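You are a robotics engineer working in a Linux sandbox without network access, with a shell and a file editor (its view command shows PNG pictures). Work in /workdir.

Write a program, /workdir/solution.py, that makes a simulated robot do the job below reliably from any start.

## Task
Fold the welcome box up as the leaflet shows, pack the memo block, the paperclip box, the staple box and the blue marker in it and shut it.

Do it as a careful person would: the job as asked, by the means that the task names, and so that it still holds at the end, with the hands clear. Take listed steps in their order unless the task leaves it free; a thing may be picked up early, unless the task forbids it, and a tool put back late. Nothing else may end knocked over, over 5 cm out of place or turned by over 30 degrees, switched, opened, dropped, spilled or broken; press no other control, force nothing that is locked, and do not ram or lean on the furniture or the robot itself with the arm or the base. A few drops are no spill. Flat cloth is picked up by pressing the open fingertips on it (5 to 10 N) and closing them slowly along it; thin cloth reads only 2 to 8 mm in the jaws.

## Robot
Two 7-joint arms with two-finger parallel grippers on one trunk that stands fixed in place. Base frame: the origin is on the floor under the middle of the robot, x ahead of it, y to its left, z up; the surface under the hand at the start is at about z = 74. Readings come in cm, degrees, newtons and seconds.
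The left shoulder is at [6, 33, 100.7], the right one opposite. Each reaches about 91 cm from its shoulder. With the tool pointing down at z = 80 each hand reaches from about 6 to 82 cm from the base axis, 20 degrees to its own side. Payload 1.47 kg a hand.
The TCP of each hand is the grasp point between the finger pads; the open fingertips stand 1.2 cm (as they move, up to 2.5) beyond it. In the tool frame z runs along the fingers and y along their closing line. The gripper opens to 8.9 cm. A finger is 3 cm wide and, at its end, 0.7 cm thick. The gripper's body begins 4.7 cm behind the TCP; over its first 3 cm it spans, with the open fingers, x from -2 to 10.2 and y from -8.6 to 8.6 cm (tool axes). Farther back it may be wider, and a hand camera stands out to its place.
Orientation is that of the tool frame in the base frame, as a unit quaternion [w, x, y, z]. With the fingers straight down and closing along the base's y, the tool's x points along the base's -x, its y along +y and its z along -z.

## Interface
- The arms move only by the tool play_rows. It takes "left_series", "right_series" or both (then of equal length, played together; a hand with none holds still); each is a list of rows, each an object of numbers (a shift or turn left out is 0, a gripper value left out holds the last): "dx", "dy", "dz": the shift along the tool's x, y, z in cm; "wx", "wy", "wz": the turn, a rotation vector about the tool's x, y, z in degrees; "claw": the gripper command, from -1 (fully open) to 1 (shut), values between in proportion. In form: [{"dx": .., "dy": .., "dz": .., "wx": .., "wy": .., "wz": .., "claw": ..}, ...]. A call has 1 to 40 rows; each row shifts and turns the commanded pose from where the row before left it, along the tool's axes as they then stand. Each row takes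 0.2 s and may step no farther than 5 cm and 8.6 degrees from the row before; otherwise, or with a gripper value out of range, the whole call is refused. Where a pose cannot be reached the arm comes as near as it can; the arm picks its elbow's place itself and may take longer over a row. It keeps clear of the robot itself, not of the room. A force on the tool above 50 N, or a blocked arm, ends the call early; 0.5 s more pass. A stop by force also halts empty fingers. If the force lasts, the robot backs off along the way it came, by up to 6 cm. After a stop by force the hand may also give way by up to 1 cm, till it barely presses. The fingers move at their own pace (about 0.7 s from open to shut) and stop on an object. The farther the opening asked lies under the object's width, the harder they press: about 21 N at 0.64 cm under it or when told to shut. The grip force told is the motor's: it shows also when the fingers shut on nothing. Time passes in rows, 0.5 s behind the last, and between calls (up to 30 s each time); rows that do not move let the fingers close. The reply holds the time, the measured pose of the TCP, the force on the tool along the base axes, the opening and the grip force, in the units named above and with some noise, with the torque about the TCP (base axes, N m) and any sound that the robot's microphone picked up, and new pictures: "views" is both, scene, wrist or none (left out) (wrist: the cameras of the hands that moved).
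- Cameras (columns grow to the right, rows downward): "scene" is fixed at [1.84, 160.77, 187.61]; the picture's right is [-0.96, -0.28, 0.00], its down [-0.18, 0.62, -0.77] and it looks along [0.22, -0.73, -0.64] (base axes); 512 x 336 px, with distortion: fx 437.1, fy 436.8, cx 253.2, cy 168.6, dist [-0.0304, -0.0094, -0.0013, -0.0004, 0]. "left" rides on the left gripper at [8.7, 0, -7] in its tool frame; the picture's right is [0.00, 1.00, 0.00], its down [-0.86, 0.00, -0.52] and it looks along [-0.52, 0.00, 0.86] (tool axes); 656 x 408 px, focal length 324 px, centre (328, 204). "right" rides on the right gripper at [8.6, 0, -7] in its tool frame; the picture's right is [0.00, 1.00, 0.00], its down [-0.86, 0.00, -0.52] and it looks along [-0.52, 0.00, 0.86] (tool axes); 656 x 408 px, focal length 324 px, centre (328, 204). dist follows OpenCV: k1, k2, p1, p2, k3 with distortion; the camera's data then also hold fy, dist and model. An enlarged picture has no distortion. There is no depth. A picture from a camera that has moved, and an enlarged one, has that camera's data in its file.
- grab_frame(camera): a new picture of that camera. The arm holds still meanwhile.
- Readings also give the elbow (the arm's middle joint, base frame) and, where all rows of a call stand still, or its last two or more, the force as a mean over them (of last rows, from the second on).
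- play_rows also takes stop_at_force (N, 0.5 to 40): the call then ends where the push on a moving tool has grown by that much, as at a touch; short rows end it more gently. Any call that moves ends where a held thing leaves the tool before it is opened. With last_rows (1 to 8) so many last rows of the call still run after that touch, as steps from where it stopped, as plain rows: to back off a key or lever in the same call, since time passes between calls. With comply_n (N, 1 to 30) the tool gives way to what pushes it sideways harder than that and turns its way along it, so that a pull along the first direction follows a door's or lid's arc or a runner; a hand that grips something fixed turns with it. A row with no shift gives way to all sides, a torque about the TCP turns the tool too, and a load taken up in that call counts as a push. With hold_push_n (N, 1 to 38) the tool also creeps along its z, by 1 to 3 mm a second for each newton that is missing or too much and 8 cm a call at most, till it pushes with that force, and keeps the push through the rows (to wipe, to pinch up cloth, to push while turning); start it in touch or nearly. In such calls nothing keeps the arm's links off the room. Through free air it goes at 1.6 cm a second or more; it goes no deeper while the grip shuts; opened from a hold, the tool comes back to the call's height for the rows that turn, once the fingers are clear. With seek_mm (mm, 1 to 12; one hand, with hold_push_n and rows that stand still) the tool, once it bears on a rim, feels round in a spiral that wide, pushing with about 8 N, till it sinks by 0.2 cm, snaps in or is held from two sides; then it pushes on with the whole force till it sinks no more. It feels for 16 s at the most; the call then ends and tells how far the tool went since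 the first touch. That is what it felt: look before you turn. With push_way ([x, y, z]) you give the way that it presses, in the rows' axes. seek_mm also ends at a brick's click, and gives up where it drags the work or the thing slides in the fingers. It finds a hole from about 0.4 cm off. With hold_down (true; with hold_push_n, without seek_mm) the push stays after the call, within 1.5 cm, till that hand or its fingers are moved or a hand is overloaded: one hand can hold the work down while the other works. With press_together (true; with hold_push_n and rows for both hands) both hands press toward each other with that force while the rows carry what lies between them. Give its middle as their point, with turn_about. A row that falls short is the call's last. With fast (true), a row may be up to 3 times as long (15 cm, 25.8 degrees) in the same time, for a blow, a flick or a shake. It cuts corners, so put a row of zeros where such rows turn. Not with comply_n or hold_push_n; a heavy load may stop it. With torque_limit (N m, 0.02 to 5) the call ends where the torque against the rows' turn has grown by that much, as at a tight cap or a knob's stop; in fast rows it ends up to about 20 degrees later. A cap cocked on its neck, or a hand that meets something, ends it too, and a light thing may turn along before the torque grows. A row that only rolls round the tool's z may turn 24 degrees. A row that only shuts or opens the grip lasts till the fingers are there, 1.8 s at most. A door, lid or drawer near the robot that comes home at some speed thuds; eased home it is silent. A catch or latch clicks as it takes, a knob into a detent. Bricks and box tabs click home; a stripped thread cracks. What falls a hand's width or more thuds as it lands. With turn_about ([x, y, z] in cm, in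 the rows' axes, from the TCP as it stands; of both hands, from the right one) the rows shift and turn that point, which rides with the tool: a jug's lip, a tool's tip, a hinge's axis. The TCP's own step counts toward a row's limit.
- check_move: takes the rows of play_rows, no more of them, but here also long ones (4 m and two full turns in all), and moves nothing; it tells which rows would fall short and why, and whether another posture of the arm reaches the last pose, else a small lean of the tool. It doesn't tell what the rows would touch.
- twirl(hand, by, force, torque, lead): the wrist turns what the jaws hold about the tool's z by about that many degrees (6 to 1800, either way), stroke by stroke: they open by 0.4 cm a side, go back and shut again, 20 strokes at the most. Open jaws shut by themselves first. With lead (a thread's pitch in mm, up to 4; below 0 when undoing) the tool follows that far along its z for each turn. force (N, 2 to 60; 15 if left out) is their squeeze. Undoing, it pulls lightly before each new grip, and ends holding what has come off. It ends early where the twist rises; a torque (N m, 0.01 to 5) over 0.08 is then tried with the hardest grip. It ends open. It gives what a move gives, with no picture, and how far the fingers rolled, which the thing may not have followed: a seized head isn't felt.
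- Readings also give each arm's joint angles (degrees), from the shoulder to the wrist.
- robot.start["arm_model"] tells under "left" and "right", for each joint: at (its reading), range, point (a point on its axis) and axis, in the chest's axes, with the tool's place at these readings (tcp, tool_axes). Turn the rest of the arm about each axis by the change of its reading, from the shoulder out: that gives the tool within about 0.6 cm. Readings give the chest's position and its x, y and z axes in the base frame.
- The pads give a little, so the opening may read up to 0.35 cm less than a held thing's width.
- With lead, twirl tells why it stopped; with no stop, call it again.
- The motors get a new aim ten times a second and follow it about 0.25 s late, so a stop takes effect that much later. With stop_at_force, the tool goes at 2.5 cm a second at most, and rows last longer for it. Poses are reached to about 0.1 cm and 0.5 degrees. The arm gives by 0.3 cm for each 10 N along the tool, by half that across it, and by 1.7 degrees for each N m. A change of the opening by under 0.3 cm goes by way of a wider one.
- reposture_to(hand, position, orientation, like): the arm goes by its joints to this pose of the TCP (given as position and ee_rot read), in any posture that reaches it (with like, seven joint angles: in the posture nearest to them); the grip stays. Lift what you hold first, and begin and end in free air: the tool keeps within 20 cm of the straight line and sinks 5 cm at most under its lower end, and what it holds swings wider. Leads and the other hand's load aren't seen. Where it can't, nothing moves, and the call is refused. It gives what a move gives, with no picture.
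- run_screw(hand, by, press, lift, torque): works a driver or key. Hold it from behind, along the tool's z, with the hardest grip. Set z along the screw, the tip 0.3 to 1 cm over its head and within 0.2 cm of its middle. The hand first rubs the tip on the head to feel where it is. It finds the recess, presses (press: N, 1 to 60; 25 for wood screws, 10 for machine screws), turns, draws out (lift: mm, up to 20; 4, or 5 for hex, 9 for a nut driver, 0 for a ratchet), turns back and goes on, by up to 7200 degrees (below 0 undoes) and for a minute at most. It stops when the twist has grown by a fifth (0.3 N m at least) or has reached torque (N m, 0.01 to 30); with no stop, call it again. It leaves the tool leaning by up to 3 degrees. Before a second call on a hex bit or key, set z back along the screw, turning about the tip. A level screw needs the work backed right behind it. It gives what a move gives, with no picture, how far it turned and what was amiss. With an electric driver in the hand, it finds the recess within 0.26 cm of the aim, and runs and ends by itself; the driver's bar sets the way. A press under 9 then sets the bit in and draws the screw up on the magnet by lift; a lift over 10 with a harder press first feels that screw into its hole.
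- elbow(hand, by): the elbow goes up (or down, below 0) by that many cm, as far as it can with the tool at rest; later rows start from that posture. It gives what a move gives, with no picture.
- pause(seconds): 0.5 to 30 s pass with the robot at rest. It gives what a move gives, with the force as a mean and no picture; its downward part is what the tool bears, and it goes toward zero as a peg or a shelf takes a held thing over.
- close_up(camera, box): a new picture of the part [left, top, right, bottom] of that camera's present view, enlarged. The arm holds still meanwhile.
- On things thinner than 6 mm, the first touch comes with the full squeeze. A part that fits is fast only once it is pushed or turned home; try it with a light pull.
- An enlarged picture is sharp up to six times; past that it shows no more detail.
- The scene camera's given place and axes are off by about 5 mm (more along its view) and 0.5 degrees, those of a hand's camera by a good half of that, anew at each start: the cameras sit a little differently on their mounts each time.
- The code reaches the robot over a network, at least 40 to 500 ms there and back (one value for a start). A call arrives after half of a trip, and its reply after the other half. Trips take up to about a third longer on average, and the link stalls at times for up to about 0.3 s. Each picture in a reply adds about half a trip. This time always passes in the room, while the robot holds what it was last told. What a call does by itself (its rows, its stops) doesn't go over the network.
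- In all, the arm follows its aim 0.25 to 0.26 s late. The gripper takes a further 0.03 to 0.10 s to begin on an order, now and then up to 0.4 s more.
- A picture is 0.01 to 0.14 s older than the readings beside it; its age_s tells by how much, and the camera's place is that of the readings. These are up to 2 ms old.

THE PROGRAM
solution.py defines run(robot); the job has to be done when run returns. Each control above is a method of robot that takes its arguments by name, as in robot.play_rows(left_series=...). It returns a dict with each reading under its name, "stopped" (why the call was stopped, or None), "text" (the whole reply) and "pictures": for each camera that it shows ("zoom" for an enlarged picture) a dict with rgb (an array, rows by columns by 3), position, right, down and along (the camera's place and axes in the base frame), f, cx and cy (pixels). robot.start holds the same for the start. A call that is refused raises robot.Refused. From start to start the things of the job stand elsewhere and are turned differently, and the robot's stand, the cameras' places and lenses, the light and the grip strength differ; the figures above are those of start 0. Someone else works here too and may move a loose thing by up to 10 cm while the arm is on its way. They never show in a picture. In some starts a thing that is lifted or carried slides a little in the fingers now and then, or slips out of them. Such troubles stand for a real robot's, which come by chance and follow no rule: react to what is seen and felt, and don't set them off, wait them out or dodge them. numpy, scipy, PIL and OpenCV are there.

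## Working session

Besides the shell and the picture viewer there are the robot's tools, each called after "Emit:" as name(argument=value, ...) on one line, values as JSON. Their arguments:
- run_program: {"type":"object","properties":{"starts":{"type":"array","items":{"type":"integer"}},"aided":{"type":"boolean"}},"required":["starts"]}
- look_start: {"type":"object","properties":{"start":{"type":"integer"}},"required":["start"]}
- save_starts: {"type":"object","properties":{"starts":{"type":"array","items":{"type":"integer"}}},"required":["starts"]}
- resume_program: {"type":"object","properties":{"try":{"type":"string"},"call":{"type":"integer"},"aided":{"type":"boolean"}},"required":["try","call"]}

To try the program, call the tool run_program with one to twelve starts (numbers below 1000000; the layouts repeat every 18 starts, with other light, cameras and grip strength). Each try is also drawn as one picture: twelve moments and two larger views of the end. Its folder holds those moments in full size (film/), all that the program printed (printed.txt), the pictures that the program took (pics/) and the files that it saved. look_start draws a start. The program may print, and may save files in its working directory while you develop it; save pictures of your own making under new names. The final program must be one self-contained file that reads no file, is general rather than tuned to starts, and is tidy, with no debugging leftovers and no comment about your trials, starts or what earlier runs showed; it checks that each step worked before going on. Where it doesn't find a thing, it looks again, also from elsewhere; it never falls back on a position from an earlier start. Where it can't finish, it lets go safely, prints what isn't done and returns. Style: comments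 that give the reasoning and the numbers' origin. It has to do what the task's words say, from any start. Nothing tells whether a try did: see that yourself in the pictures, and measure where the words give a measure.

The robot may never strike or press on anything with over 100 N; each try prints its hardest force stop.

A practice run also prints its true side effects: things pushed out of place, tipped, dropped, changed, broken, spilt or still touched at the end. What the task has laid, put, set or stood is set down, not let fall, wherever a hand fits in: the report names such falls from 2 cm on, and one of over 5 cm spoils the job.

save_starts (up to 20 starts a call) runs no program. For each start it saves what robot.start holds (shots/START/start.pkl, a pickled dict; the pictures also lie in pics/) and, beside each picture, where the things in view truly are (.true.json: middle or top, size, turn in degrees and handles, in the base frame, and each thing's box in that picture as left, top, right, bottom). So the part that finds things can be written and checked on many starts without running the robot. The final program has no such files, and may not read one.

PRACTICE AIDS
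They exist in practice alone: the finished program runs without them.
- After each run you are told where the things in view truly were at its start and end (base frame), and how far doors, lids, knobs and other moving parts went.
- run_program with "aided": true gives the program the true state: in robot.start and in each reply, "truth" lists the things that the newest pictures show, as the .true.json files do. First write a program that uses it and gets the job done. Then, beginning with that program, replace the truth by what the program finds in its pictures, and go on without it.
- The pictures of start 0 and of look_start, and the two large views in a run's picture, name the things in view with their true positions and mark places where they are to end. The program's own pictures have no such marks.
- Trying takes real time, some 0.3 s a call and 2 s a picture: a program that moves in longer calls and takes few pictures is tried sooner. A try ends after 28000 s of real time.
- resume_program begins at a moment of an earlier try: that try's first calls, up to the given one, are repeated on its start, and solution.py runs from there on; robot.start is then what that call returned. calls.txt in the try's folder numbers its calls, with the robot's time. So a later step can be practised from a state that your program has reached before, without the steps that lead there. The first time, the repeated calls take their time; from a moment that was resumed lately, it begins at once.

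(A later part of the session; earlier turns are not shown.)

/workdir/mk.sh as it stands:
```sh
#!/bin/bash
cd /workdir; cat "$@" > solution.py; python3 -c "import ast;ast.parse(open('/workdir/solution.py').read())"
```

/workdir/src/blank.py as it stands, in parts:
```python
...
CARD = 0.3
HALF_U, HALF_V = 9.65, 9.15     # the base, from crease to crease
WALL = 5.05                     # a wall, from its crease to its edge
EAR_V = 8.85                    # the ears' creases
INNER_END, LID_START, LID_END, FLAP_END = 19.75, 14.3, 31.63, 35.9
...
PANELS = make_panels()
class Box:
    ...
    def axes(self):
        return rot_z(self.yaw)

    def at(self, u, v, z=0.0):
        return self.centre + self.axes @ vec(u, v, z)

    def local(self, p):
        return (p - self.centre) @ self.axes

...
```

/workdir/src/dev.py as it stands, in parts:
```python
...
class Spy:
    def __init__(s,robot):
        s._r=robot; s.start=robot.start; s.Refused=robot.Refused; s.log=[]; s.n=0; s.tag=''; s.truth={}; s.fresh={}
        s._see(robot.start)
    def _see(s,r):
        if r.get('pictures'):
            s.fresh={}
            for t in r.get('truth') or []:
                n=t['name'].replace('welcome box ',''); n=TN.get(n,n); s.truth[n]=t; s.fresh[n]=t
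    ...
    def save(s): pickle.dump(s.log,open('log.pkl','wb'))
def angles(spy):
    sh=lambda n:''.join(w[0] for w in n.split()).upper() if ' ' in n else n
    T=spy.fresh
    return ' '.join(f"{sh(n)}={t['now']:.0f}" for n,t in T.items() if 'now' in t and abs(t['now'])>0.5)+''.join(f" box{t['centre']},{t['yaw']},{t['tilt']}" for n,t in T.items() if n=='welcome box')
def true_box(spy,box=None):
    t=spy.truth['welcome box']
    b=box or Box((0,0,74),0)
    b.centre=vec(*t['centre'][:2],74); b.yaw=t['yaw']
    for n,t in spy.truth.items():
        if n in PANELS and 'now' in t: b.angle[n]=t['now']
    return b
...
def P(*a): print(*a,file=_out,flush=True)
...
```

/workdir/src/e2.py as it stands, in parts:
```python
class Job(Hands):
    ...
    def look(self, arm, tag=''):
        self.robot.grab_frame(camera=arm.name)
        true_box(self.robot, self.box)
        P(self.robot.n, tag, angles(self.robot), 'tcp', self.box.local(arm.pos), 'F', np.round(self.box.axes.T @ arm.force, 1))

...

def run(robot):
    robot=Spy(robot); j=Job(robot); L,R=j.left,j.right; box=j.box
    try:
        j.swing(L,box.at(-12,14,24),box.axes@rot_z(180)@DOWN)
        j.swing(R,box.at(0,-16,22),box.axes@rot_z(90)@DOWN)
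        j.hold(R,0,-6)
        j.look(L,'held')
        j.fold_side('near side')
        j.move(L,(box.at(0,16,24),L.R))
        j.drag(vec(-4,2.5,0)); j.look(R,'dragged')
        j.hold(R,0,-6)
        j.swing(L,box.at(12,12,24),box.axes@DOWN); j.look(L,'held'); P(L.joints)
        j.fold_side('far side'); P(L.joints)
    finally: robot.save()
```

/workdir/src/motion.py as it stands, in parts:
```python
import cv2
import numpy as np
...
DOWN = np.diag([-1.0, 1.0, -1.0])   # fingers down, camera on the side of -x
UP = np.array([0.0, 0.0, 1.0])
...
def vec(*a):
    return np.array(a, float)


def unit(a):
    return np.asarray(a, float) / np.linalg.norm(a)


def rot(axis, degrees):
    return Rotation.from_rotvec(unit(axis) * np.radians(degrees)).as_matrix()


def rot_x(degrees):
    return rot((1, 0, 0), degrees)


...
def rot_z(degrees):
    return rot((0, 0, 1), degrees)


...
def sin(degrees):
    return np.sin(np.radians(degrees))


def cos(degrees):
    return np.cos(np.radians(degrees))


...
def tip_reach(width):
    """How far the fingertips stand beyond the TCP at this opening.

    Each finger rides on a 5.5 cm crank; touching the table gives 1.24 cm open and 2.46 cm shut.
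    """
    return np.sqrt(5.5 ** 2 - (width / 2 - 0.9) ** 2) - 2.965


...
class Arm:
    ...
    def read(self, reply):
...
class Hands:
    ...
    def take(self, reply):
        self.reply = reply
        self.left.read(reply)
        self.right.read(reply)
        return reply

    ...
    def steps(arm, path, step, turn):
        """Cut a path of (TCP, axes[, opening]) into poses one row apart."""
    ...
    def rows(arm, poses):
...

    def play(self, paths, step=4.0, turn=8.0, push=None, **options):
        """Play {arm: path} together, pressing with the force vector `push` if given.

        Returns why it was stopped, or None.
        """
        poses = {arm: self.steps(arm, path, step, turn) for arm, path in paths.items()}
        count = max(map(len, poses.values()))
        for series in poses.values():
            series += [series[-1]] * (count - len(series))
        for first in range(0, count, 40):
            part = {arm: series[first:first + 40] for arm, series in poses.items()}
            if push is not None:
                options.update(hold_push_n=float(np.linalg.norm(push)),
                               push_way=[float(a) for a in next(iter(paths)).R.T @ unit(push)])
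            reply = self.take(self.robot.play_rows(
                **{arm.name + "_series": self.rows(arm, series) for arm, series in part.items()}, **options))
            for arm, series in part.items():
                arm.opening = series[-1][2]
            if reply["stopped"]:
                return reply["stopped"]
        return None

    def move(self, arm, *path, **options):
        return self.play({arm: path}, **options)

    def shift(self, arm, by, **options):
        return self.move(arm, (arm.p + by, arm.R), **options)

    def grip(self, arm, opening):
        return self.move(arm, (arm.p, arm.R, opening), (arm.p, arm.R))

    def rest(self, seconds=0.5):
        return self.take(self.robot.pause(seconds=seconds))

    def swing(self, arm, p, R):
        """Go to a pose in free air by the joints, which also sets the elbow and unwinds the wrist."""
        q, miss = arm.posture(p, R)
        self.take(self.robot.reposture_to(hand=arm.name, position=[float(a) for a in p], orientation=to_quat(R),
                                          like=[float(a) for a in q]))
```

```bash
cd /workdir && python3 - <<'E'
s=open('src/dev.py').read()
s=s.replace("        s._see(robot.start)\n","        s._see(robot.start)\n        if 'arm_model' not in s.start:\n            P('no arm model', list(s.start)); s.start=dict(pickle.load(open('/workdir/shots/0/start.pkl','rb')),**s.start)\n",1)
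open('src/dev.py','w').write(s)
s=open('src/e2.py').read()
s=s[:s.index('def run(')]+'''def run(robot):
    robot=Spy(robot); j=Job(robot); L,R=j.left,j.right; box=j.box
    L.opening=R.opening=6.0
    try:
        j.look(L,'start')
        s=1; R0=box.axes@DOWN; tip = vec(1.5, 0, tip_reach(6.0))
        T = lambda d, z: (box.at(s * (HALF_U - d), 3.5, z) - R0 @ tip, R0)
        def pt(a):
            if a<=90: return T(-4.9*cos(a)-0.15*sin(a),max(0.3,4.9*sin(a)-1.0))
            return T(-4*cos(a)-0.15*sin(a),0.15+4*sin(a)-0.15*cos(a))
        for a,wait in ((66,0),(66,10),(90,0),(110,0),(110,20),(130,0),(150,0),(165,0),(175,0)):
            a0=box.angle['far side']-12
            j.move(L,pt(a0),step=2)
            j.move(L,*[pt(b) for b in np.linspace(a0,a,12)]); j.rest(0.5); j.look(L,a)
            if wait: j.rest(wait); j.look(L,'waited')
            j.move(L,*[pt(b) for b in np.linspace(a,a-75 if a>100 else 20,8)]); j.look(L,'  back')
        j.rest(30); j.look(L,'30s')
    finally: robot.save()
'''
open('src/e3.py','w').write(s)
E
./mk.sh src/motion.py src/blank.py src/dev.py src/e3.py; sed -n 44,50p runs/016_start6/calls.txt | cut -c1-200
```

```text
44 75.3 s play_rows
45 75.4 s grab_frame
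46 76.8 s play_rows
47 76.8 s grab_frame
48 79.3 s play_rows
49 80.3 s pause
50 80.4 s grab_frame
```

Emit:
resume_program(try="016_start6", call=47, aided=true)

```text
start 6: the program ran to its end; ended at 206 s after 61 calls; force stops 0; side effects: pack is still touched; pack right side is still touched; picture: runs/017_start6/film.png
truly, at the start (base frame, cm): welcome box middle [45.5, 6.1, 74.1], turned 15.0 degrees; memo block middle [51.8, -34.4, 75.3], turned -83.0 degrees; welcome box inside top [45.5, 6.2, 74.3], turned 15.0 degrees; paperclip box middle [54.1, -24.9, 75.4], turned -167.0 degrees; staple box middle [46.7, -26.6, 75.3], turned -174.0 degrees; blue marker middle [53.6, -43.0, 75.3], turned 102.0 degrees; blue marker cap middle [48.9, -43.9, 75.3], turned 102.0 degrees; welcome box front wall middle [48.6, -5.3, 74.1], turned to -0.0 degrees (shut 90.0, open 0.0); welcome box wall top middle [49.3, -8.0, 74.1], turned to -0.0 degrees (shut 90.0, open 0.0); welcome box inner wall middle [50.0, -10.8, 74.1], turned to -0.0 degrees (shut 90.0, open 0.0); welcome box left front ear middle [36.8, -8.4, 74.1], turned to -0.0 degrees (shut 90.0, open 0.0); welcome box left side middle [33.7, 2.9, 74.1], turned to 0.0 degrees (shut 90.0, open 0.0); welcome box right front ear middle [60.4, -2.1, 74.1], turned to -0.0 degrees (shut 90.0, open 0.0); stationery tray middle [51.7, -33.9, 74.7], turned -171.0 degrees; blue plug middle [58.3, -52.8, 74.6], turned 0.0 degrees; welcome box right side middle [57.3, 9.2, 74.1], turned to 0.0 degrees (shut 90.0, open 0.0)
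truly, at the end (base frame, cm): welcome box middle [45.7, 6.2, 74.1], turned 13.0 degrees; memo block middle [51.8, -34.4, 75.3], turned -83.0 degrees; welcome box inside top [45.6, 6.4, 74.3], turned 13.0 degrees; staple box middle [46.7, -26.6, 75.3], turned -174.0 degrees; blue marker middle [53.6, -43.0, 75.3], turned 102.0 degrees; welcome box right side middle [53.0, 7.8, 75.5], turned to 148.6 degrees (shut 90.0, open 0.0); welcome box front wall middle [48.2, -5.2, 74.2], turned to 0.1 degrees (shut 90.0, open 0.0); welcome box right back ear middle [51.6, 18.7, 77.1], turned to -43.0 degrees (shut 90.0, open 0.0); welcome box wall top middle [48.9, -8.1, 74.2], turned to -0.0 degrees (shut 90.0, open 0.0); welcome box right front ear middle [56.4, -2.6, 77.2], turned to -43.0 degrees (shut 90.0, open 0.0); welcome box back wall middle [43.1, 17.6, 74.2], turned to 0.1 degrees (shut 90.0, open 0.0); welcome box inner wall middle [49.5, -10.8, 74.2], turned to -0.0 degrees (shut 90.0, open 0.0); welcome box left side middle [33.8, 3.6, 74.8], turned to 15.0 degrees (shut 90.0, open 0.0); welcome box left front ear middle [36.4, -7.9, 74.8], turned to 0.0 degrees (shut 90.0, open 0.0); welcome box right lid wing middle [51.5, 31.4, 74.2], turned to 0.0 degrees (shut 90.0, open 0.0); welcome box left back ear middle [31.3, 14.9, 74.8], turned to 0.0 degrees (shut 90.0, open 0.0)
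truly, parts that move: welcome box front wall turns from 90 (shut) to 0 (open) degrees: -0 at the start, -0 to 0.2 on the way, 0.1 at the end; welcome box wall top turns from 90 (shut) to 0 (open) degrees: -0 at the start, -0 to -0 on the way, -0 at the end; welcome box inner wall turns from 90 (shut) to 0 (open) degrees: -0 at the start, -0 to -0 on the way, -0 at the end; welcome box left front ear turns from 90 (shut) to 0 (open) degrees: -0 at the start, -0 to -0 on the way, 0 at the end; welcome box left side turns from 90 (shut) to 0 (open) degrees: 0 at the start, 0 to 48.1 on the way, 15 at the end; welcome box right front ear turns from 90 (shut) to 0 (open) degrees: -0 at the start, -72.8 to 0.1 on the way, -43 at the end; welcome box right side turns from 90 (shut) to 0 (open) degrees: 0 at the start, 0 to 159.4 on the way, 148.6 at the end; welcome box left back ear turns from 90 (shut) to 0 (open) degrees: 0 at the start, 0 to 0.1 on the way, 0 at the end
```

```bash
cd /workdir && cat $(ls -d runs/*|tail -1)/out.txt
```

```text
1 start FS=30 NS=15 box[45.5, 6.1, 74.1],12.0,0 tcp [16.07  3.46  5.  ] F [ 0.4 -0.4 -0.1]
5 66 FS=66 NS=15 box[45.6, 6.1, 74.1],12.0,0 tcp [13.28  3.43  5.64] F [ 3.8 -0.1 -1.6]
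7   back FS=34 NS=15 box[45.6, 6.1, 74.1],12.0,0 tcp [15.83  3.39  2.75] F [-0.3  0.3  0.6]
11 66 FS=65 NS=15 box[45.6, 6.1, 74.1],12.0,0 tcp [13.36  3.53  5.63] F [ 3.4  0.4 -1.2]
13 waited FS=65 NS=15 box[45.6, 6.1, 74.1],12.0,0 tcp [13.36  3.55  5.64] F [ 3.   0.3 -1.4]
15   back FS=36 NS=15 box[45.6, 6.1, 74.1],12.0,0 tcp [15.65  3.46  2.59] F [-0.2 -0.9 -1.2]
19 90 FS=87 NS=15 box[45.6, 6.1, 74.1],12.0,0 tcp [11.58  3.5   6.2 ] F [3.7 0.9 1.5]
21   back FS=45 NS=15 box[45.6, 6.2, 74.1],12.0,0 tcp [15.65  3.49  2.63] F [ 0.8 -0.6 -0.6]
25 110 FS=108 NS=15 box[45.6, 6.2, 74.1],12.0,0 tcp [10.01  3.5   6.15] F [ 4.5  0.3 -1.2]
27   back FS=57 NS=15 box[45.6, 6.2, 74.1],12.0,0 tcp [15.09  3.46  3.74] F [-0.  -0.2  0.1]
31 110 FS=106 NS=15 box[45.6, 6.2, 74.1],12.0,0 tcp [10.14  3.55  6.19] F [ 3.9 -0.3 -1. ]
33 waited FS=106 NS=15 box[45.6, 6.2, 74.1],12.0,0 tcp [10.13  3.58  6.2 ] F [ 3.7  0.  -0.7]
35   back FS=62 NS=15 box[45.6, 6.2, 74.1],12.0,0 tcp [15.16  3.43  3.82] F [-0.2  0.6  0. ]
39 130 FS=127 NS=15 box[45.6, 6.2, 74.1],12.0,0 tcp [8.9  3.41 5.5 ] F [3.3 0.6 1.7]
41   back FS=70 NS=15 box[45.6, 6.2, 74.1],12.0,0 tcp [13.94  3.49  5.04] F [ 0.1 -0.7 -1.2]
45 150 FS=141 FBE=-12 FFE=-12 NS=15 box[45.6, 6.2, 74.1],13.0,0 tcp [8.22 3.29 4.84] F [4.9 1.2 7.5]
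47   back FS=80 FBE=-1 FFE=-1 NS=15 box[45.6, 6.2, 74.1],13.0,0 tcp [12.3   3.59  5.57] F [ 0.1  0.1 -0.3]
51 165 FS=148 FBE=-32 FFE=-32 NS=15 box[45.7, 6.2, 74.1],13.0,0 tcp [7.67 3.49 4.52] F [ 2.4  3.1 15.4]
   ! 52 stopped in row 6 (left hand): the held thing left the tool; the commanded pose is now the measured one
53   back FS=134 FBE=-17 FFE=-17 NS=15 box[45.7, 6.2, 74.1],13.0,0 tcp [8.45 3.42 5.22] F [ 2.4 -0.4  0.3]
57 175 FS=159 FBE=-73 FFE=-73 NS=15 box[45.7, 6.2, 74.1],13.0,0 tcp [7.53 3.32 3.64] F [ 2.9  1.9 12.8]
   ! 58 stopped in row 6 (left hand): the held thing left the tool; the commanded pose is now the measured one
59   back FS=148 FBE=-41 FFE=-41 NS=15 box[45.7, 6.2, 74.1],13.0,0 tcp [7.78 3.59 4.5 ] F [3.6 1.3 4.7]
61 30s FS=149 FBE=-43 FFE=-43 NS=15 box[45.7, 6.2, 74.1],13.0,0 tcp [7.78 3.6  4.47] F [2.8 0.7 3.6]
```

```bash
cd /workdir && python3 - <<'E'
s=open('src/motion.py').read()
a=s.index("        for first in range(0, count, 40):"); b=s.index("    def move(self")
s=s[:a]+'''        first = 0
        while first < count:
            part = {arm: series[first:first + 40] for arm, series in poses.items()}
            if push is not None:
                options.update(hold_push_n=float(np.linalg.norm(push)),
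                               push_way=[float(a) for a in next(iter(paths)).R.T @ unit(push)])
            why = self.take(self.robot.play_rows(
                **{arm.name + "_series": self.rows(arm, series) for arm, series in part.items()}, **options))["stopped"]
            row = re.search(r"row (\\d+)", why or "")
            done = int(row.group(1)) if row else 40
            for arm, series in part.items():
                arm.opening = series[:done][-1][2]
            # Card that touches both fingers counts as held, so letting off it ends a call too.
            if why and (carrying or "held thing left" not in why):
                return why
            if why:
                for arm, series in poses.items():
                    series[first + done:] = self.steps(arm, series[first + done:] or series[-1:], step, turn)
                count = max(map(len, poses.values()))
                for series in poses.values():
                    series += [series[-1]] * (count - len(series))
            first += done
        return None

'''+s[b:]
s=s.replace("push=None, **options","push=None, carrying=False, **options").replace("import cv2","import re\n\nimport cv2",1)
open('src/motion.py','w').write(s)
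s=open('src/e3.py').read()
s=s.replace("((66,0),(66,10),(90,0),(110,0),(110,20),(130,0),(150,0),(165,0),(175,0))","((138,0),(138,1),(138,3),(150,0),(158,0),(166,0),(166,1))")
s=s.replace("if wait: j.rest(wait); j.look(L,'waited')","for _ in range(wait): j.rest(30)\n            if wait: j.look(L,'waited')")
s=s.replace("np.linspace(a,a-75 if a>100 else 20,8)","np.linspace(a,60,8)")
open('src/e3.py','w').write(s)
E
./mk.sh src/motion.py src/blank.py src/dev.py src/e3.py
```

```text
(no output)
```

Emit:
resume_program(try="016_start6", call=47, aided=true)

```text
start 6: the program ran to its end; ended at 315 s after 55 calls; force stops 0; side effects: pack is still touched; picture: runs/018_start6/film.png
truly, at the start (base frame, cm): welcome box middle [45.5, 6.1, 74.1], turned 15.0 degrees; memo block middle [51.8, -34.4, 75.3], turned -83.0 degrees; welcome box inside top [45.5, 6.2, 74.3], turned 15.0 degrees; paperclip box middle [54.1, -24.9, 75.4], turned -167.0 degrees; staple box middle [46.7, -26.6, 75.3], turned -174.0 degrees; blue marker middle [53.6, -43.0, 75.3], turned 102.0 degrees; blue marker cap middle [48.9, -43.9, 75.3], turned 102.0 degrees; welcome box front wall middle [48.6, -5.3, 74.1], turned to -0.0 degrees (shut 90.0, open 0.0); welcome box wall top middle [49.3, -8.0, 74.1], turned to -0.0 degrees (shut 90.0, open 0.0); welcome box inner wall middle [50.0, -10.8, 74.1], turned to -0.0 degrees (shut 90.0, open 0.0); welcome box left front ear middle [36.8, -8.4, 74.1], turned to -0.0 degrees (shut 90.0, open 0.0); welcome box left side middle [33.7, 2.9, 74.1], turned to 0.0 degrees (shut 90.0, open 0.0); welcome box right front ear middle [60.4, -2.1, 74.1], turned to -0.0 degrees (shut 90.0, open 0.0); stationery tray middle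 [51.7, -33.9, 74.7], turned -171.0 degrees; blue plug middle [58.3, -52.8, 74.6], turned 0.0 degrees; welcome box right side middle [57.3, 9.2, 74.1], turned to 0.0 degrees (shut 90.0, open 0.0)
truly, at the end (base frame, cm): welcome box middle [45.8, 6.3, 74.1], turned 13.0 degrees; memo block middle [51.8, -34.4, 75.3], turned -83.0 degrees; welcome box inside top [45.8, 6.4, 74.3], turned 13.0 degrees; staple box middle [46.7, -26.6, 75.3], turned -174.0 degrees; blue marker middle [53.6, -43.0, 75.3], turned 102.0 degrees; welcome box right side middle [55.0, 8.4, 76.7], turned to 93.9 degrees (shut 90.0, open 0.0); welcome box front wall middle [48.4, -5.2, 74.2], turned to 0.1 degrees (shut 90.0, open 0.0); welcome box right back ear middle [54.3, 19.5, 76.8], turned to -38.3 degrees (shut 90.0, open 0.0); welcome box wall top middle [49.1, -8.0, 74.2], turned to -0.0 degrees (shut 90.0, open 0.0); welcome box inner wall middle [49.7, -10.8, 74.2], turned to -0.0 degrees (shut 90.0, open 0.0); welcome box left side middle [34.0, 3.6, 74.8], turned to 15.1 degrees (shut 90.0, open 0.0); welcome box left front ear middle [36.6, -7.9, 74.8], turned to -0.0 degrees (shut 90.0, open 0.0); welcome box back wall middle [43.2, 17.7, 74.2], turned to 0.1 degrees (shut 90.0, open 0.0); welcome box right lid wing middle [51.6, 31.4, 74.2], turned to 0.0 degrees (shut 90.0, open 0.0); welcome box left back ear middle [31.4, 15.0, 74.8], turned to 0.0 degrees (shut 90.0, open 0.0); welcome box leaflet middle [74.7, -1.5, 87.3], turned -87.0 degrees
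truly, parts that move: welcome box front wall turns from 90 (shut) to 0 (open) degrees: -0 at the start, -0 to 0.1 on the way, 0.1 at the end; welcome box wall top turns from 90 (shut) to 0 (open) degrees: -0 at the start, -0 to -0 on the way, -0 at the end; welcome box inner wall turns from 90 (shut) to 0 (open) degrees: -0 at the start, -0 to -0 on the way, -0 at the end; welcome box left front ear turns from 90 (shut) to 0 (open) degrees: -0 at the start, -0 to -0 on the way, -0 at the end; welcome box left side turns from 90 (shut) to 0 (open) degrees: 0 at the start, 0 to 15.1 on the way, 15.1 at the end; welcome box right front ear turns from 90 (shut) to 0 (open) degrees: -0 at the start, -68.1 to 0.1 on the way, -38.4 at the end; welcome box right side turns from 90 (shut) to 0 (open) degrees: 0 at the start, 0 to 157.5 on the way, 93.9 at the end; welcome box right back ear turns from 90 (shut) to 0 (open) degrees: 0 at the start, -68 to 0 on the way, -38.3 at the end
```

```bash
cd /workdir; cat $(ls -d runs/*|tail -1)/out.txt
```

```text
1 start FS=30 NS=15 box[45.5, 6.1, 74.1],12.0,0 tcp [16.07  3.45  5.03] F [ 0.1  1.1 -0.9]
5 138 FS=134 NS=15 box[45.5, 6.1, 74.1],12.0,0 tcp [8.43 3.46 5.25] F [4.8 1.3 1.4]
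7   back FS=72 FBE=-1 FFE=-1 NS=15 box[45.6, 6.1, 74.1],12.0,0 tcp [13.63  3.41  5.17] F [-0.1 -0.4 -0.1]
11 138 FS=134 FBE=-1 FFE=-1 NS=15 box[45.6, 6.1, 74.1],12.0,0 tcp [8.4  3.53 5.21] F [ 3.6 -0.4  2.8]
13 waited FS=135 FBE=-1 FFE=-1 NS=15 box[45.6, 6.2, 74.1],12.0,0 tcp [8.38 3.47 5.19] F [3.3 0.3 2.5]
15   back FS=80 FBE=-1 FFE=-1 NS=15 box[45.6, 6.2, 74.1],12.0,0 tcp [13.62  3.45  5.18] F [-0.3 -1.  -0.1]
19 138 FS=134 FBE=-1 FFE=-1 NS=15 box[45.6, 6.2, 74.1],12.0,0 tcp [8.4  3.37 5.25] F [1.3 0.7 2.9]
23 waited FS=134 FBE=-1 FFE=-1 NS=15 box[45.7, 6.2, 74.1],13.0,0 tcp [8.42 3.28 5.23] F [2.3 0.8 2.6]
25   back FS=80 FBE=-1 FFE=-1 NS=15 box[45.7, 6.2, 74.1],13.0,0 tcp [13.77  3.63  5.35] F [-0.4  0.2  0. ]
29 150 FS=142 FBE=-14 FFE=-14 NS=15 box[45.7, 6.2, 74.1],13.0,0 tcp [7.97 3.45 4.93] F [4.  1.7 7.6]
31   back FS=83 FBE=-2 FFE=-2 NS=15 box[45.7, 6.2, 74.1],13.0,0 tcp [13.39  3.49  5.02] F [-0.7  0.7  0.2]
35 158 FS=144 FBE=-22 FFE=-22 NS=15 box[45.7, 6.2, 74.1],13.0,0 tcp [7.95 3.39 4.67] F [ 4.2  2.2 11.5]
   ! 36 stopped in row 5 (left hand): the held thing left the tool; the commanded pose is now the measured one
38   back FS=85 FBE=-8 FFE=-8 NS=15 box[45.7, 6.2, 74.1],13.0,0 tcp [13.83  3.48  5.38] F [-0.1 -0.5 -0.1]
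42 166 FS=154 FBE=-54 FFE=-54 NS=15 box[45.7, 6.2, 74.1],13.0,0 tcp [7.61 3.36 4.14] F [ 2.9  3.4 14.8]
   ! 43 stopped in row 5 (left hand): the held thing left the tool; the commanded pose is now the measured one
45   back FS=89 FBE=-31 FFE=-31 NS=15 box[45.7, 6.2, 74.1],13.0,0 tcp [13.65  3.49  5.21] F [-0.1  0.  -0.4]
49 166 FS=157 FBE=-65 FFE=-65 NS=15 box[45.7, 6.2, 74.1],13.0,0 tcp [7.5  3.51 3.98] F [3.1 0.6 8.3]
51 waited FS=158 FBE=-68 FFE=-68 NS=15 box[45.8, 6.2, 74.1],13.0,0 tcp [7.39 3.53 3.92] F [3.1 0.7 6.9]
53   back FS=94 FBE=-38 FFE=-38 NS=15 box[45.8, 6.2, 74.1],13.0,0 tcp [13.58  3.57  5.09] F [-0.1  1.   0.1]
55 30s FS=94 FBE=-38 FFE=-38 NS=15 box[45.8, 6.3, 74.1],13.0,0 tcp [13.53  3.47  5.11] F [-0. -0. -0.]
```

```bash
cd /workdir && cat > src/job.py <<'E'

class Job(Hands):
    def __init__(self, robot):
        super().__init__(robot)
        self.box = true_box(robot)

    def look(self, arm, tag=''):
        self.robot.grab_frame(camera=arm.name)
        true_box(self.robot, self.box)
        P(self.robot.n, tag, angles(self.robot), 'tcp', self.box.local(arm.pos), 'F', np.round(self.box.axes.T @ arm.force, 1))

    def tool(self, yaw, lean=0.0):
        return self.box.axes @ rot_x(lean) @ rot_z(yaw) @ DOWN

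    def over(self, arm, p, R, opening, above=7.0, short=0.0, **options):
        """Rise, cross over and come down to `short` above a pose."""
        z = p[2] + above
        self.move(arm, (vec(*arm.p[:2], max(arm.p[2], z)), arm.R), (vec(*p[:2], z), R, opening), (p + short * UP, R), **options)

    def hold(self, arm, u, v, force=30.0, lean=25.0, opening=6.0):
        s = 1 if arm is self.right else -1
        R = self.tool(s * 90, s * lean)
        self.over(arm, self.box.at(u, v, CARD) - R @ vec(1.5, 0, tip_reach(opening)), R, opening, short=0.8)
        self.shift(arm, -1.8 * UP, stop_at_force=3)
        self.move(arm, *[(arm.p, arm.R)] * 10, push=-force * UP, hold_down=True)

    def lift_edge(self, arm, edge, inward, R0, opening, force):
        x = 1.5 * np.sign(inward @ R0[:, 0])
        along = np.cross(UP, inward)
        y = (opening / 2 + 0.3) * np.sign(along @ R0[:, 1])
        a, b = vec(x, -y, tip_reach(opening)), vec(x, y, tip_reach(opening))
        R = rot_z(4) @ R0
        self.over(arm, edge + R0 @ vec(0, -y, 0) - 0.7 * inward - R @ a, R, opening, short=0.8)
        self.shift(arm, -1.2 * UP, stop_at_force=2)
        p, R = arm.pos + 0.03 * UP + 0.4 * inward, arm.R
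        path = [(p, R)] * 6
        roll = np.degrees(0.98 / (opening + 0.6))
        for tip, axis, angle, rows in ((b, inward, -roll, 6), (a, UP, -7, 5), (b, inward, roll, 3), (b, UP, 3, 2)):
            for _ in range(rows):
                turn = rot(axis, angle / rows)
                p, R = p + R @ tip - turn @ R @ tip, turn @ R
                path.append((p, R))
        self.move(arm, *path, push=force * inward)
        return (a + b) / 2

    def fold_side(self, name):
        box, arm = self.box, self.left
        s = PANELS[name][2][0]
        inward = box.axes @ vec(-s, 0, 0)
        R0 = self.tool(90 - 90 * s)
        tip = self.lift_edge(arm, box.at(s * (HALF_U + WALL), 3.5), inward, R0, 6.0, 9)
        crease = arm.pos + arm.ori @ tip + (WALL + 0.15) * inward
        crease[2] = box.centre[2] + CARD / 2
        self.look(arm, 'lifted')

        def pose(angle, lean):
            out, normal = -cos(angle) * inward + sin(angle) * UP, -sin(angle) * inward - cos(angle) * UP
            R = rot(np.cross(inward, UP), lean) @ R0
            if angle + lean < 90:
                edge = crease + WALL * out + CARD / 2 * normal
                p = edge + min(1.4, (edge[2] - box.centre[2] - 0.1) / cos(lean)) * R[:, 2]
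            else:
                p = crease + 3.9 * out + CARD / 2 * normal
            return p - R @ tip, R
        path = [pose(a, np.interp(a, (8, 20, 70, 100), (0, 16, 16, 0))) for a in (10, 13, 16, 20, 25, *range(30, 146, 7))]
        self.move(arm, *path, pose(148, 0)); self.look(arm, 'over')
        for _ in range(2):
            off = arm.pos + arm.ori @ tip - crease
            angle = np.degrees(np.arctan2(off[2], -off @ inward)) + 2.2
            self.shift(arm, pose(146, 0)[0] - pose(angle, 0)[0])
        self.rest(18); self.look(arm, f'held {angle:.0f}')
        self.move(arm, *[pose(a, 0) for a in (135, 120, 105, 90)], (crease - 2.5 * inward + 4 * UP - R0 @ tip, R0))
        self.shift(arm, 6 * UP); self.look(arm, 'done')

    def drag(self, by):
        box, arm = self.box, self.right
        self.over(arm, box.at(-HALF_U - 0.3, -2, 4.5), self.tool(90, 15), 4.0)
        self.grip(arm, 0)
        self.shift(arm, box.axes @ by, step=1)
        self.grip(arm, 4)
        self.shift(arm, 5 * UP)

    def fold_ear(self, arm, su, sv):
        box, w = self.box, 6.5
        R = self.tool(-90 * sv)
        hinge = vec(su * (HALF_U + 0.3), sv * EAR_V, 2.6)

        def pose(angle, opening):
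            # the corner of the inner finger that leads
            p = hinge + 4.0 * vec(-su * sin(angle), sv * cos(angle), 0) + 0.15 * vec(su * cos(angle), sv * sin(angle), 0)
            thick = np.interp(angle, (70, 90), (1.0, 0))
            p += vec(su * (thick + opening / 2), sv * 1.5, tip_reach(opening))
            return box.at(*p), R, opening
        p, _, _ = pose(-25, w)
        self.over(arm, p + box.axes @ vec(0, -sv * 1.5, 0), R, w, above=5)
        self.look(arm, 'at ear')
        self.move(arm, *[pose(a, w) for a in range(0, 141, 10)]); self.look(arm, 'ear 140')
        end = 1.5
        p = box.at(su * (HALF_U + 0.45 - end / 2), sv * (EAR_V - 2.4), 2.6 + tip_reach(end))
        self.move(arm, (p, R, end), *[(p, R)] * 3, step=0.5)
        self.rest(2); self.look(arm, f'squeezed {arm.width}')
        self.move(arm, pose(140, w), *[pose(a, w) for a in range(130, 69, -15)])
        self.shift(arm, 5 * UP); self.look(arm, 'ear done')

    def raise_front(self):
        box, arm = self.box, self.right
        inward, R0 = box.axes[:, 1], self.tool(90)
        tip = self.lift_edge(arm, box.at(0, -INNER_END), inward, R0, 4.5, 4)
        self.look(arm, 'lifted')
        path = []
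        for a in (8, 12, 16, 20, *range(26, 99, 6)):
            lean = np.interp(a, (4, 16, 50, 80), (0, 25, 25, 10))
            R = self.tool(90, lean)
            r = np.interp(a, (4, 16, 50), (10.4, 9.3, 8.0))
            path.append((box.at(0, -HALF_V - r * cos(a), max(0.1, r * sin(a) - 1.0)) - R @ tip, R))
        self.move(arm, *path[:5]); self.look(arm, 'front a')
        self.move(arm, *path[5:]); self.look(arm, 'front up')
        self.shift(arm, -8 * inward); self.look(arm, 'front free')

def run(robot):
    robot=Spy(robot); j=Job(robot); L,R=j.left,j.right; box=j.box
    try:
        j.swing(L,box.at(-12,14,24),j.tool(180))
        j.swing(R,box.at(0,-16,22),j.tool(90))
        j.hold(R,0,-6)
        j.look(L,'held')
        j.fold_side('near side')
        j.swing(L,box.at(8,16,24),j.tool(0))
        j.drag(vec(-4,2.5,0)); j.look(R,'dragged')
        j.hold(R,0,-6)
        j.look(L,'held')
        j.fold_side('far side')
        j.swing(L,box.at(8,14,20),j.tool(-90))
        j.fold_ear(L,1,1); j.fold_ear(L,-1,1)
        j.move(L,(box.at(0,14,18),L.R)); j.shift(R,10*UP); j.move(R,(box.at(0,-16,16),j.tool(90)))
        j.hold(L,0,3,lean=20); j.look(R,'held')
        j.fold_ear(R,1,-1); j.fold_ear(R,-1,-1)
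        j.raise_front()
    finally: robot.save()
E
./mk.sh src/motion.py src/blank.py src/dev.py src/job.py
```

```text
(no output)
```

Emit:
run_program(starts=[6], aided=true)

```text
start 6: the program ran to its end; ended at 197 s after 103 calls; force stops 0; side effects: pack is still touched; pack inner is still touched; picture: runs/019_start6/film.png
truly, at the start (base frame, cm): welcome box middle [45.5, 6.1, 74.1], turned 15.0 degrees; memo block middle [51.8, -34.4, 75.3], turned -83.0 degrees; welcome box inside top [45.5, 6.2, 74.3], turned 15.0 degrees; paperclip box middle [54.1, -24.9, 75.4], turned -167.0 degrees; staple box middle [46.7, -26.6, 75.3], turned -174.0 degrees; blue marker middle [53.6, -43.0, 75.3], turned 102.0 degrees; blue marker cap middle [48.9, -43.9, 75.3], turned 102.0 degrees; welcome box front wall middle [48.6, -5.3, 74.1], turned to -0.0 degrees (shut 90.0, open 0.0); welcome box wall top middle [49.3, -8.0, 74.1], turned to -0.0 degrees (shut 90.0, open 0.0); welcome box inner wall middle [50.0, -10.8, 74.1], turned to -0.0 degrees (shut 90.0, open 0.0); welcome box left front ear middle [36.8, -8.4, 74.1], turned to -0.0 degrees (shut 90.0, open 0.0); welcome box left side middle [33.7, 2.9, 74.1], turned to 0.0 degrees (shut 90.0, open 0.0); welcome box right front ear middle [60.4, -2.1, 74.1], turned to -0.0 degrees (shut 90.0, open 0.0); stationery tray middle [51.7, -33.9, 74.7], turned -171.0 degrees; blue plug middle [58.3, -52.8, 74.6], turned 0.0 degrees; welcome box right side middle [57.3, 9.2, 74.1], turned to 0.0 degrees (shut 90.0, open 0.0)
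truly, at the end (base frame, cm): welcome box middle [47.8, 6.7, 74.1], turned 11.0 degrees; memo block middle [51.8, -34.4, 75.3], turned -83.0 degrees; welcome box inside top [47.7, 6.9, 74.3], turned 11.0 degrees; blue marker middle [53.6, -43.0, 75.3], turned 102.0 degrees; welcome box inner wall middle [50.6, -7.6, 80.4], turned to 1.4 degrees (shut 90.0, open 0.0); welcome box wall top middle [50.3, -5.8, 78.2], turned to 1.4 degrees (shut 90.0, open 0.0); welcome box back wall middle [45.5, 18.2, 74.1], turned to 0.1 degrees (shut 90.0, open 0.0); welcome box front wall middle [49.9, -4.0, 76.1], turned to 48.1 degrees (shut 90.0, open 0.0); welcome box right side middle [59.7, 9.1, 74.2], turned to 0.2 degrees (shut 90.0, open 0.0); welcome box left side middle [35.8, 4.3, 74.3], turned to 2.7 degrees (shut 90.0, open 0.0); welcome box right back ear middle [57.4, 20.5, 74.2], turned to 0.2 degrees (shut 90.0, open 0.0); welcome box left back ear middle [33.5, 15.7, 74.3], turned to 0.0 degrees (shut 90.0, open 0.0); welcome box left front ear middle [38.1, -7.2, 74.3], turned to 0.0 degrees (shut 90.0, open 0.0); welcome box right front ear middle [62.0, -2.4, 74.2], turned to 0.2 degrees (shut 90.0, open 0.0); welcome box lid middle [43.3, 29.2, 74.2], turned to -0.1 degrees (shut 90.0, open 0.0); welcome box right lid wing middle [54.2, 31.7, 74.2], turned to 0.0 degrees (shut 90.0, open 0.0)
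truly, parts that move: welcome box front wall turns from 90 (shut) to 0 (open) degrees: -0 at the start, -0 to 99.6 on the way, 48.1 at the end; welcome box wall top turns from 90 (shut) to 0 (open) degrees: -0 at the start, -0 to 12.2 on the way, 1.4 at the end; welcome box inner wall turns from 90 (shut) to 0 (open) degrees: -0 at the start, -0 to 11 on the way, 1.4 at the end; welcome box left front ear turns from 90 (shut) to 0 (open) degrees: -0 at the start, -0 to -0 on the way, 0 at the end; welcome box left side turns from 90 (shut) to 0 (open) degrees: 0 at the start, 0 to 2.7 on the way, 2.7 at the end; welcome box right front ear turns from 90 (shut) to 0 (open) degrees: -0 at the start, -0 to 0.2 on the way, 0.2 at the end; welcome box right side turns from 90 (shut) to 0 (open) degrees: 0 at the start, 0 to 0.2 on the way, 0.2 at the end; welcome box left back ear turns from 90 (shut) to 0 (open) degrees: 0 at the start, 0 to 0.1 on the way, 0 at the end
```

```bash
cd /workdir; cat $(ls -d runs/*|tail -1)/out.txt
```

```text
6 held  box[45.6, 6.1, 74.1],15.0,0 tcp [-12.14  14.06  24.03] F [ 0.2  0.1 -0.2]
10 lifted  box[46.6, 6.4, 74.1],13.0,0 tcp [-16.2    2.94   2.16] F [-10.1   1.5   1.4]
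12 over NS=2 box[47.5, 6.5, 74.1],11.0,0 tcp [-8.58  3.09  4.66] F [ 0.9  0.4 -0.1]
16 held 146 NS=3 box[47.5, 6.5, 74.1],11.0,0 tcp [-8.7   3.12  4.72] F [-0.  -0.1  0. ]
19 done NS=3 box[47.5, 6.5, 74.1],11.0,0 tcp [-14.6    2.54  12.39] F [ 0.  -0.9  0. ]
   ! 21 stopped in row 3 (right hand): the held thing left the tool; the commanded pose is now the measured one
27 dragged NS=3 box[47.3, 6.4, 74.1],11.0,0 tcp [-14.09   0.54   9.17] F [0.5 1.2 0.3]
31 held NS=3 box[47.4, 6.5, 74.1],11.0,0 tcp [ 8.   15.97 23.99] F [ 0.2 -0.1  0.2]
35 lifted NS=3 box[47.4, 6.5, 74.1],11.0,0 tcp [7.99 3.92 2.83] F [-0.5 -0.2 -0.1]
37 over NS=3 box[47.4, 6.6, 74.1],11.0,0 tcp [-0.55  3.83  4.44] F [-1.2  0.4  0.3]
41 held 145 NS=3 box[47.5, 6.6, 74.1],11.0,0 tcp [-0.49  3.84  4.55] F [-0. -0.  0.]
44 done NS=3 box[47.5, 6.6, 74.1],11.0,0 tcp [ 5.29  3.84 12.4 ] F [ 0.2 -0.4 -1. ]
47 at ear NS=3 box[47.5, 6.6, 74.1],11.0,0 tcp [16.2  12.34  4.56] F [-0.2  0.1 -0.8]
49 ear 140 NS=3 box[47.6, 6.6, 74.1],11.0,0 tcp [10.25  7.37  4.66] F [ 0.1 -0.2 -0.3]
52 squeezed 1.51 NS=3 box[47.6, 6.6, 74.1],11.0,0 tcp [9.32 6.61 5.15] F [-0.1  0.   0. ]
55 ear done NS=3 box[47.6, 6.6, 74.1],11.0,0 tcp [10.61 11.63  9.58] F [-0.1  0.5  0.2]
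57 at ear NS=3 box[47.6, 6.7, 74.1],11.0,0 tcp [-16.12  12.59   4.65] F [0.7 0.4 0.1]
59 ear 140 NS=3 box[47.6, 6.7, 74.1],11.0,0 tcp [-10.64   7.38   4.53] F [0.3 0.1 0.4]
62 squeezed 1.5 NS=3 box[47.6, 6.7, 74.1],11.0,0 tcp [-9.27  6.49  5.27] F [ 0.2  0.  -0. ]
65 ear done NS=3 box[47.6, 6.7, 74.1],11.0,0 tcp [-10.34  11.92   9.7 ] F [-0.1 -0.2 -0.8]
   ! 67 stopped in row 3 (right hand): the held thing left the tool; the commanded pose is now the measured one
73 held NS=3 box[47.6, 6.7, 74.1],11.0,0 tcp [  0.13 -16.01  16.13] F [-0.2 -0.   0. ]
75 at ear NS=3 box[47.6, 6.7, 74.1],11.0,0 tcp [ 15.91 -12.43   4.74] F [-1.4 -0.9  2.7]
77 ear 140 NS=3 box[47.6, 6.6, 74.1],11.0,0 tcp [10.58 -7.25  4.66] F [ 0.3  0.7 -0.5]
80 squeezed 1.54 NS=3 box[47.6, 6.6, 74.1],11.0,0 tcp [ 9.35 -6.56  5.01] F [-0.   0.  -0.1]
83 ear done NS=3 box[47.7, 6.6, 74.1],11.0,0 tcp [ 10.35 -11.75   9.54] F [ 0.4 -0.1  0.5]
85 at ear NS=3 box[47.7, 6.6, 74.1],11.0,0 tcp [-15.9  -12.38   4.61] F [-0.5  0.1 -0.4]
87 ear 140 NS=3 box[47.7, 6.6, 74.1],11.0,0 tcp [-10.6   -7.4    4.73] F [-0.2 -0.6 -0.1]
90 squeezed 1.52 NS=3 box[47.7, 6.6, 74.1],11.0,0 tcp [-9.39 -6.43  5.14] F [0.  0.1 0. ]
93 ear done NS=3 box[47.7, 6.6, 74.1],11.0,0 tcp [-10.49 -11.84   9.54] F [0.5 0.2 0.1]
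97 lifted IW=1 WT=1 FW=1 NS=3 box[47.7, 6.6, 74.1],11.0,0 tcp [ -0.01 -21.27   2.41] F [ 0.4 -4.4  2.7]
99 front a IW=11 WT=12 FW=18 NS=3 box[47.8, 6.7, 74.1],11.0,0 tcp [ -0.07 -19.76   4.53] F [ 0.8 -4.2  0.1]
101 front up IW=3 WT=4 FW=100 NS=3 box[47.8, 6.7, 74.1],11.0,0 tcp [-0.19 -9.85  8.94] F [-0.9 -1.5  0.5]
103 front free IW=1 WT=1 FW=48 NS=3 box[47.8, 6.7, 74.1],11.0,0 tcp [ -0.2  -17.85   8.99] F [ 0.3 -1.   0.3]
```

```bash
cd /workdir && cat > lg.py <<'E'
import sys,glob,pickle,numpy as np
run=sorted(glob.glob(f'/workdir/runs/{int(sys.argv[1]):03d}_*'))[0]
log=pickle.load(open(run+'/log.pkl','rb'))
for a in sys.argv[2:]:
    e=log[int(a.rstrip('t'))-1]; r=e['r']
    kw={k:(v if 'series' not in k else len(v)) for k,v in e['kw'].items()}
    print(e['n'],e['name'],kw,r['t'],'|',r['stopped'])
    for s in('left','right'):
        if s+'_series' in kw or kw.get('hand')==s: print('   ',r[s+'_position'],r[s+'_ee_rot'],r[s+'_force'],r[s+'_width'],r[s+'_joint angles'])
    if a.endswith('t'): print(r['text'][:700])
E
python3 lg.py 19 7 8t 9t 32 33t 34t; python3 lg.py 16 7 8 9 42 43 44
```

```text
7 play_rows {'left_series': 8} 16.1 | None
    [28.24, 4.98, 76.82] [-0.001, 0.986, 0.167, 0.001] [-0.4, -0.7, -0.3] 5.97 [34.5, 3.9, 16.5, 152.1, -3.0, 24.2, 72.9]
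8 play_rows {'left_series': 1, 'stop_at_force': 2} 17.3 | stopped in row 1 (left hand): the force on the tool changed by as much as was asked; the commanded pose now lies on the row's line, as far along as the tool got
    [28.25, 4.93, 76.12] [-0.001, 0.986, 0.166, 0.001] [-0.1, 0.7, 2.0] 5.97 [34.5, 5.5, 16.3, 152.1, -4.1, 22.8, 73.7]
t: 17.3
left_position: [28.25, 4.93, 76.12]
left_ee_rot: [-0.001, 0.986, 0.166, 0.001]
left_force: [-0.1, 0.7, 2.0]
left_ft_torque: [-0.06, 0.01, -0.01]
left_width: 5.97
left_grip_force: 0.1
left_joint angles: [34.5, 5.5, 16.3, 152.1, -4.1, 22.8, 73.7]
left_elbow: [11.63, 27.25, 129.61]
right_position: [47.02, 0.97, 76.69]
right_ee_rot: [-0.13, 0.774, -0.596, -0.172]
right_force: [-9.0, -5.7, 29.8]
right_still pressing with: 30
right_ft_torque: [-0.43, 0.73, 0.04]
right_width: 6.28
right_grip_force: 11.9
right_joint angles: [24.2, 27.7, 10.1, 119.4, 38.6, 31.4, 75.1]
right_elbow: [22.09, -24.77, 124.45]
left joints allow a turn about the tool's z of: [290.0, -100.0]
chest position: [-0.06, -
9 play_rows {'left_series': 22, 'hold_push_n': 8.999999999999998, 'push_way': [0.9974219527603948, 0.07172650489359031, 0.0021809739546231176]} 22.3 | None
    [30.15, 5.62, 76.16] [-0.002, 0.992, 0.125, -0.013] [-10.2, -0.8, 1.4] 5.97 [31.8, 6.8, 15.7, 149.8, -1.6, 24.8, 63.3]
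t: 22.3
left_position: [30.15, 5.62, 76.16]
left_ee_rot: [-0.002, 0.992, 0.125, -0.013]
left_force: [-10.2, -0.8, 1.4]
left_ft_torque: [-0.08, 0.16, -0.27]
left_width: 5.97
left_grip_force: 0.1
left_joint angles: [31.8, 6.8, 15.7, 149.8, -1.6, 24.8, 63.3]
left_elbow: [12.63, 27.0, 128.97]
right_position: [47.47, 1.21, 76.64]
right_ee_rot: [-0.142, 0.771, -0.598, -0.165]
right_force: [-1.4, -0.7, 29.0]
right_still pressing with: 30
right_ft_torque: [-0.23, 0.17, -0.25]
right_width: 6.28
right_grip_force: 10.9
right_joint angles: [24.0, 28.0, 10.7, 119.5, 39.8, 29.4, 74.2]
right_elbow: [22.23, -24.87, 124.01]
left joints allow a turn about the tool's z of: [280.0, -110.0]
chest position: [-0.0
32 play_rows {'left_series': 9} 73.4 | None
    [63.33, 13.42, 76.75] [0.001, -0.129, 0.992, 0.0] [-0.2, 0.4, 0.6] 6.01 [27.1, 40.9, -10.0, 93.5, 9.0, 46.3, -151.9]
33 play_rows {'left_series': 1, 'stop_at_force': 2} 74.4 | stopped in row 1 (left hand): the force on the tool changed by as much as was asked; the commanded pose now lies on the row's line, as far along as the tool got
    [63.27, 13.37, 76.62] [0.001, -0.129, 0.992, 0.0] [0.0, 0.5, -0.5] 6.01 [27.1, 41.0, -9.9, 93.5, 8.9, 46.2, -151.7]
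t: 74.4
left_position: [63.27, 13.37, 76.62]
left_ee_rot: [0.001, -0.129, 0.992, 0.0]
left_force: [0.0, 0.5, -0.5]
left_ft_torque: [0.0, -0.01, -0.01]
left_width: 6.01
left_grip_force: 0.0
left_joint angles: [27.1, 41.0, -9.9, 93.5, 8.9, 46.2, -151.7]
left_elbow: [27.02, 23.35, 119.52]
right_position: [48.55, 0.88, 76.7]
right_ee_rot: [-0.135, 0.754, -0.62, -0.167]
right_force: [-8.1, -4.8, 30.0]
right_still pressing with: 30
right_ft_torque: [-0.35, 0.65, -0.01]
right_width: 6.28
right_grip_force: 13.1
right_joint angles: [25.1, 28.8, 8.4, 117.7, 39.6, 30.9, 77.3]
right_elbow: [22.42, -24.45, 124.02]
left joints allow a turn about the tool's z of: [60.0, -350.0]
chest position: [-0.05, -0.0
34 play_rows {'left_series': 22, 'hold_push_n': 9.000000000000002, 'push_way': [0.9977781927019499, 0.06659351825581429, -0.0019953683227314652]} 79.4 | None
    [54.5, 11.87, 76.83] [0.01, -0.096, 0.995, 0.0] [-0.5, -0.3, -0.1] 6.01 [31.8, 28.0, -8.4, 115.7, 5.7, 35.7, -149.1]
t: 79.4
left_position: [54.5, 11.87, 76.83]
left_ee_rot: [0.01, -0.096, 0.995, 0.0]
left_force: [-0.5, -0.3, -0.1]
left_ft_torque: [0.01, -0.02, -0.02]
left_width: 6.01
left_grip_force: 0.2
left_joint angles: [31.8, 28.0, -8.4, 115.7, 5.7, 35.7, -149.1]
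left_elbow: [22.04, 24.04, 124.05]
right_position: [48.57, 0.89, 76.71]
right_ee_rot: [-0.136, 0.754, -0.62, -0.168]
right_force: [-8.3, -5.7, 29.8]
right_still pressing with: 30
right_ft_torque: [-0.37, 0.68, 0.02]
right_width: 6.28
right_grip_force: 11.6
right_joint angles: [25.1, 28.8, 8.5, 117.6, 39.7, 30.9, 77.2]
right_elbow: [22.42, -24.45, 124.02]
left joints allow a turn about the tool's z of: [70.0, -360.0]
chest position: [-0.06, -0
7 play_rows {'left_series': 8} 16.8 | None
    [28.34, 4.9, 76.67] [0.0, 0.986, 0.167, 0.001] [-0.1, 0.1, -0.9] 5.95 [34.4, 4.4, 16.5, 152.0, -3.3, 23.8, 73.1]
8 play_rows {'left_series': 1, 'stop_at_force': 2} 17.9 | stopped in row 1 (left hand): the force on the tool changed by as much as was asked; the commanded pose now lies on the row's line, as far along as the tool got
    [28.37, 4.9, 76.13] [0.0, 0.986, 0.167, 0.001] [-0.1, -0.4, -0.1] 5.95 [34.5, 5.5, 16.3, 152.0, -4.2, 22.8, 73.7]
9 play_rows {'left_series': 36, 'hold_push_n': 8.999999999999998, 'push_way': [0.9972791105255623, 0.07369132452024121, 0.0019910800576213293]} 25.7 | None
    [31.62, 5.98, 79.86] [0.0, 0.992, 0.124, -0.01] [-7.8, -1.0, 1.9] 5.89 [30.5, 0.7, 15.7, 148.2, 1.5, 31.7, 59.1]
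42 play_rows {'left_series': 8} 66.2 | None
    [61.51, 13.14, 77.24] [-0.001, -0.137, 0.99, -0.003] [-0.2, 0.5, 0.0] 5.94 [17.3, 37.1, 2.6, 98.5, -1.7, 44.4, -143.6]
43 play_rows {'left_series': 1, 'stop_at_force': 2} 67.6 | stopped in row 1 (left hand): the force on the tool changed by as much as was asked; the commanded pose now lies on the row's line, as far along as the tool got
    [61.43, 13.12, 76.14] [0.0, -0.137, 0.991, -0.003] [1.6, -0.9, 1.2] 5.94 [17.3, 38.2, 2.6, 98.8, -2.0, 43.0, -143.4]
44 play_rows {'left_series': 36, 'hold_push_n': 9.0, 'push_way': [0.9978680492866627, 0.06526231478942904, 0.0004318346398435831]} 75.3 | None
    [57.75, 12.43, 79.96] [0.011, -0.106, 0.994, -0.002] [4.0, 2.3, -1.2] 5.94 [17.4, 28.3, 4.7, 108.4, -3.9, 42.3, -143.3]
```

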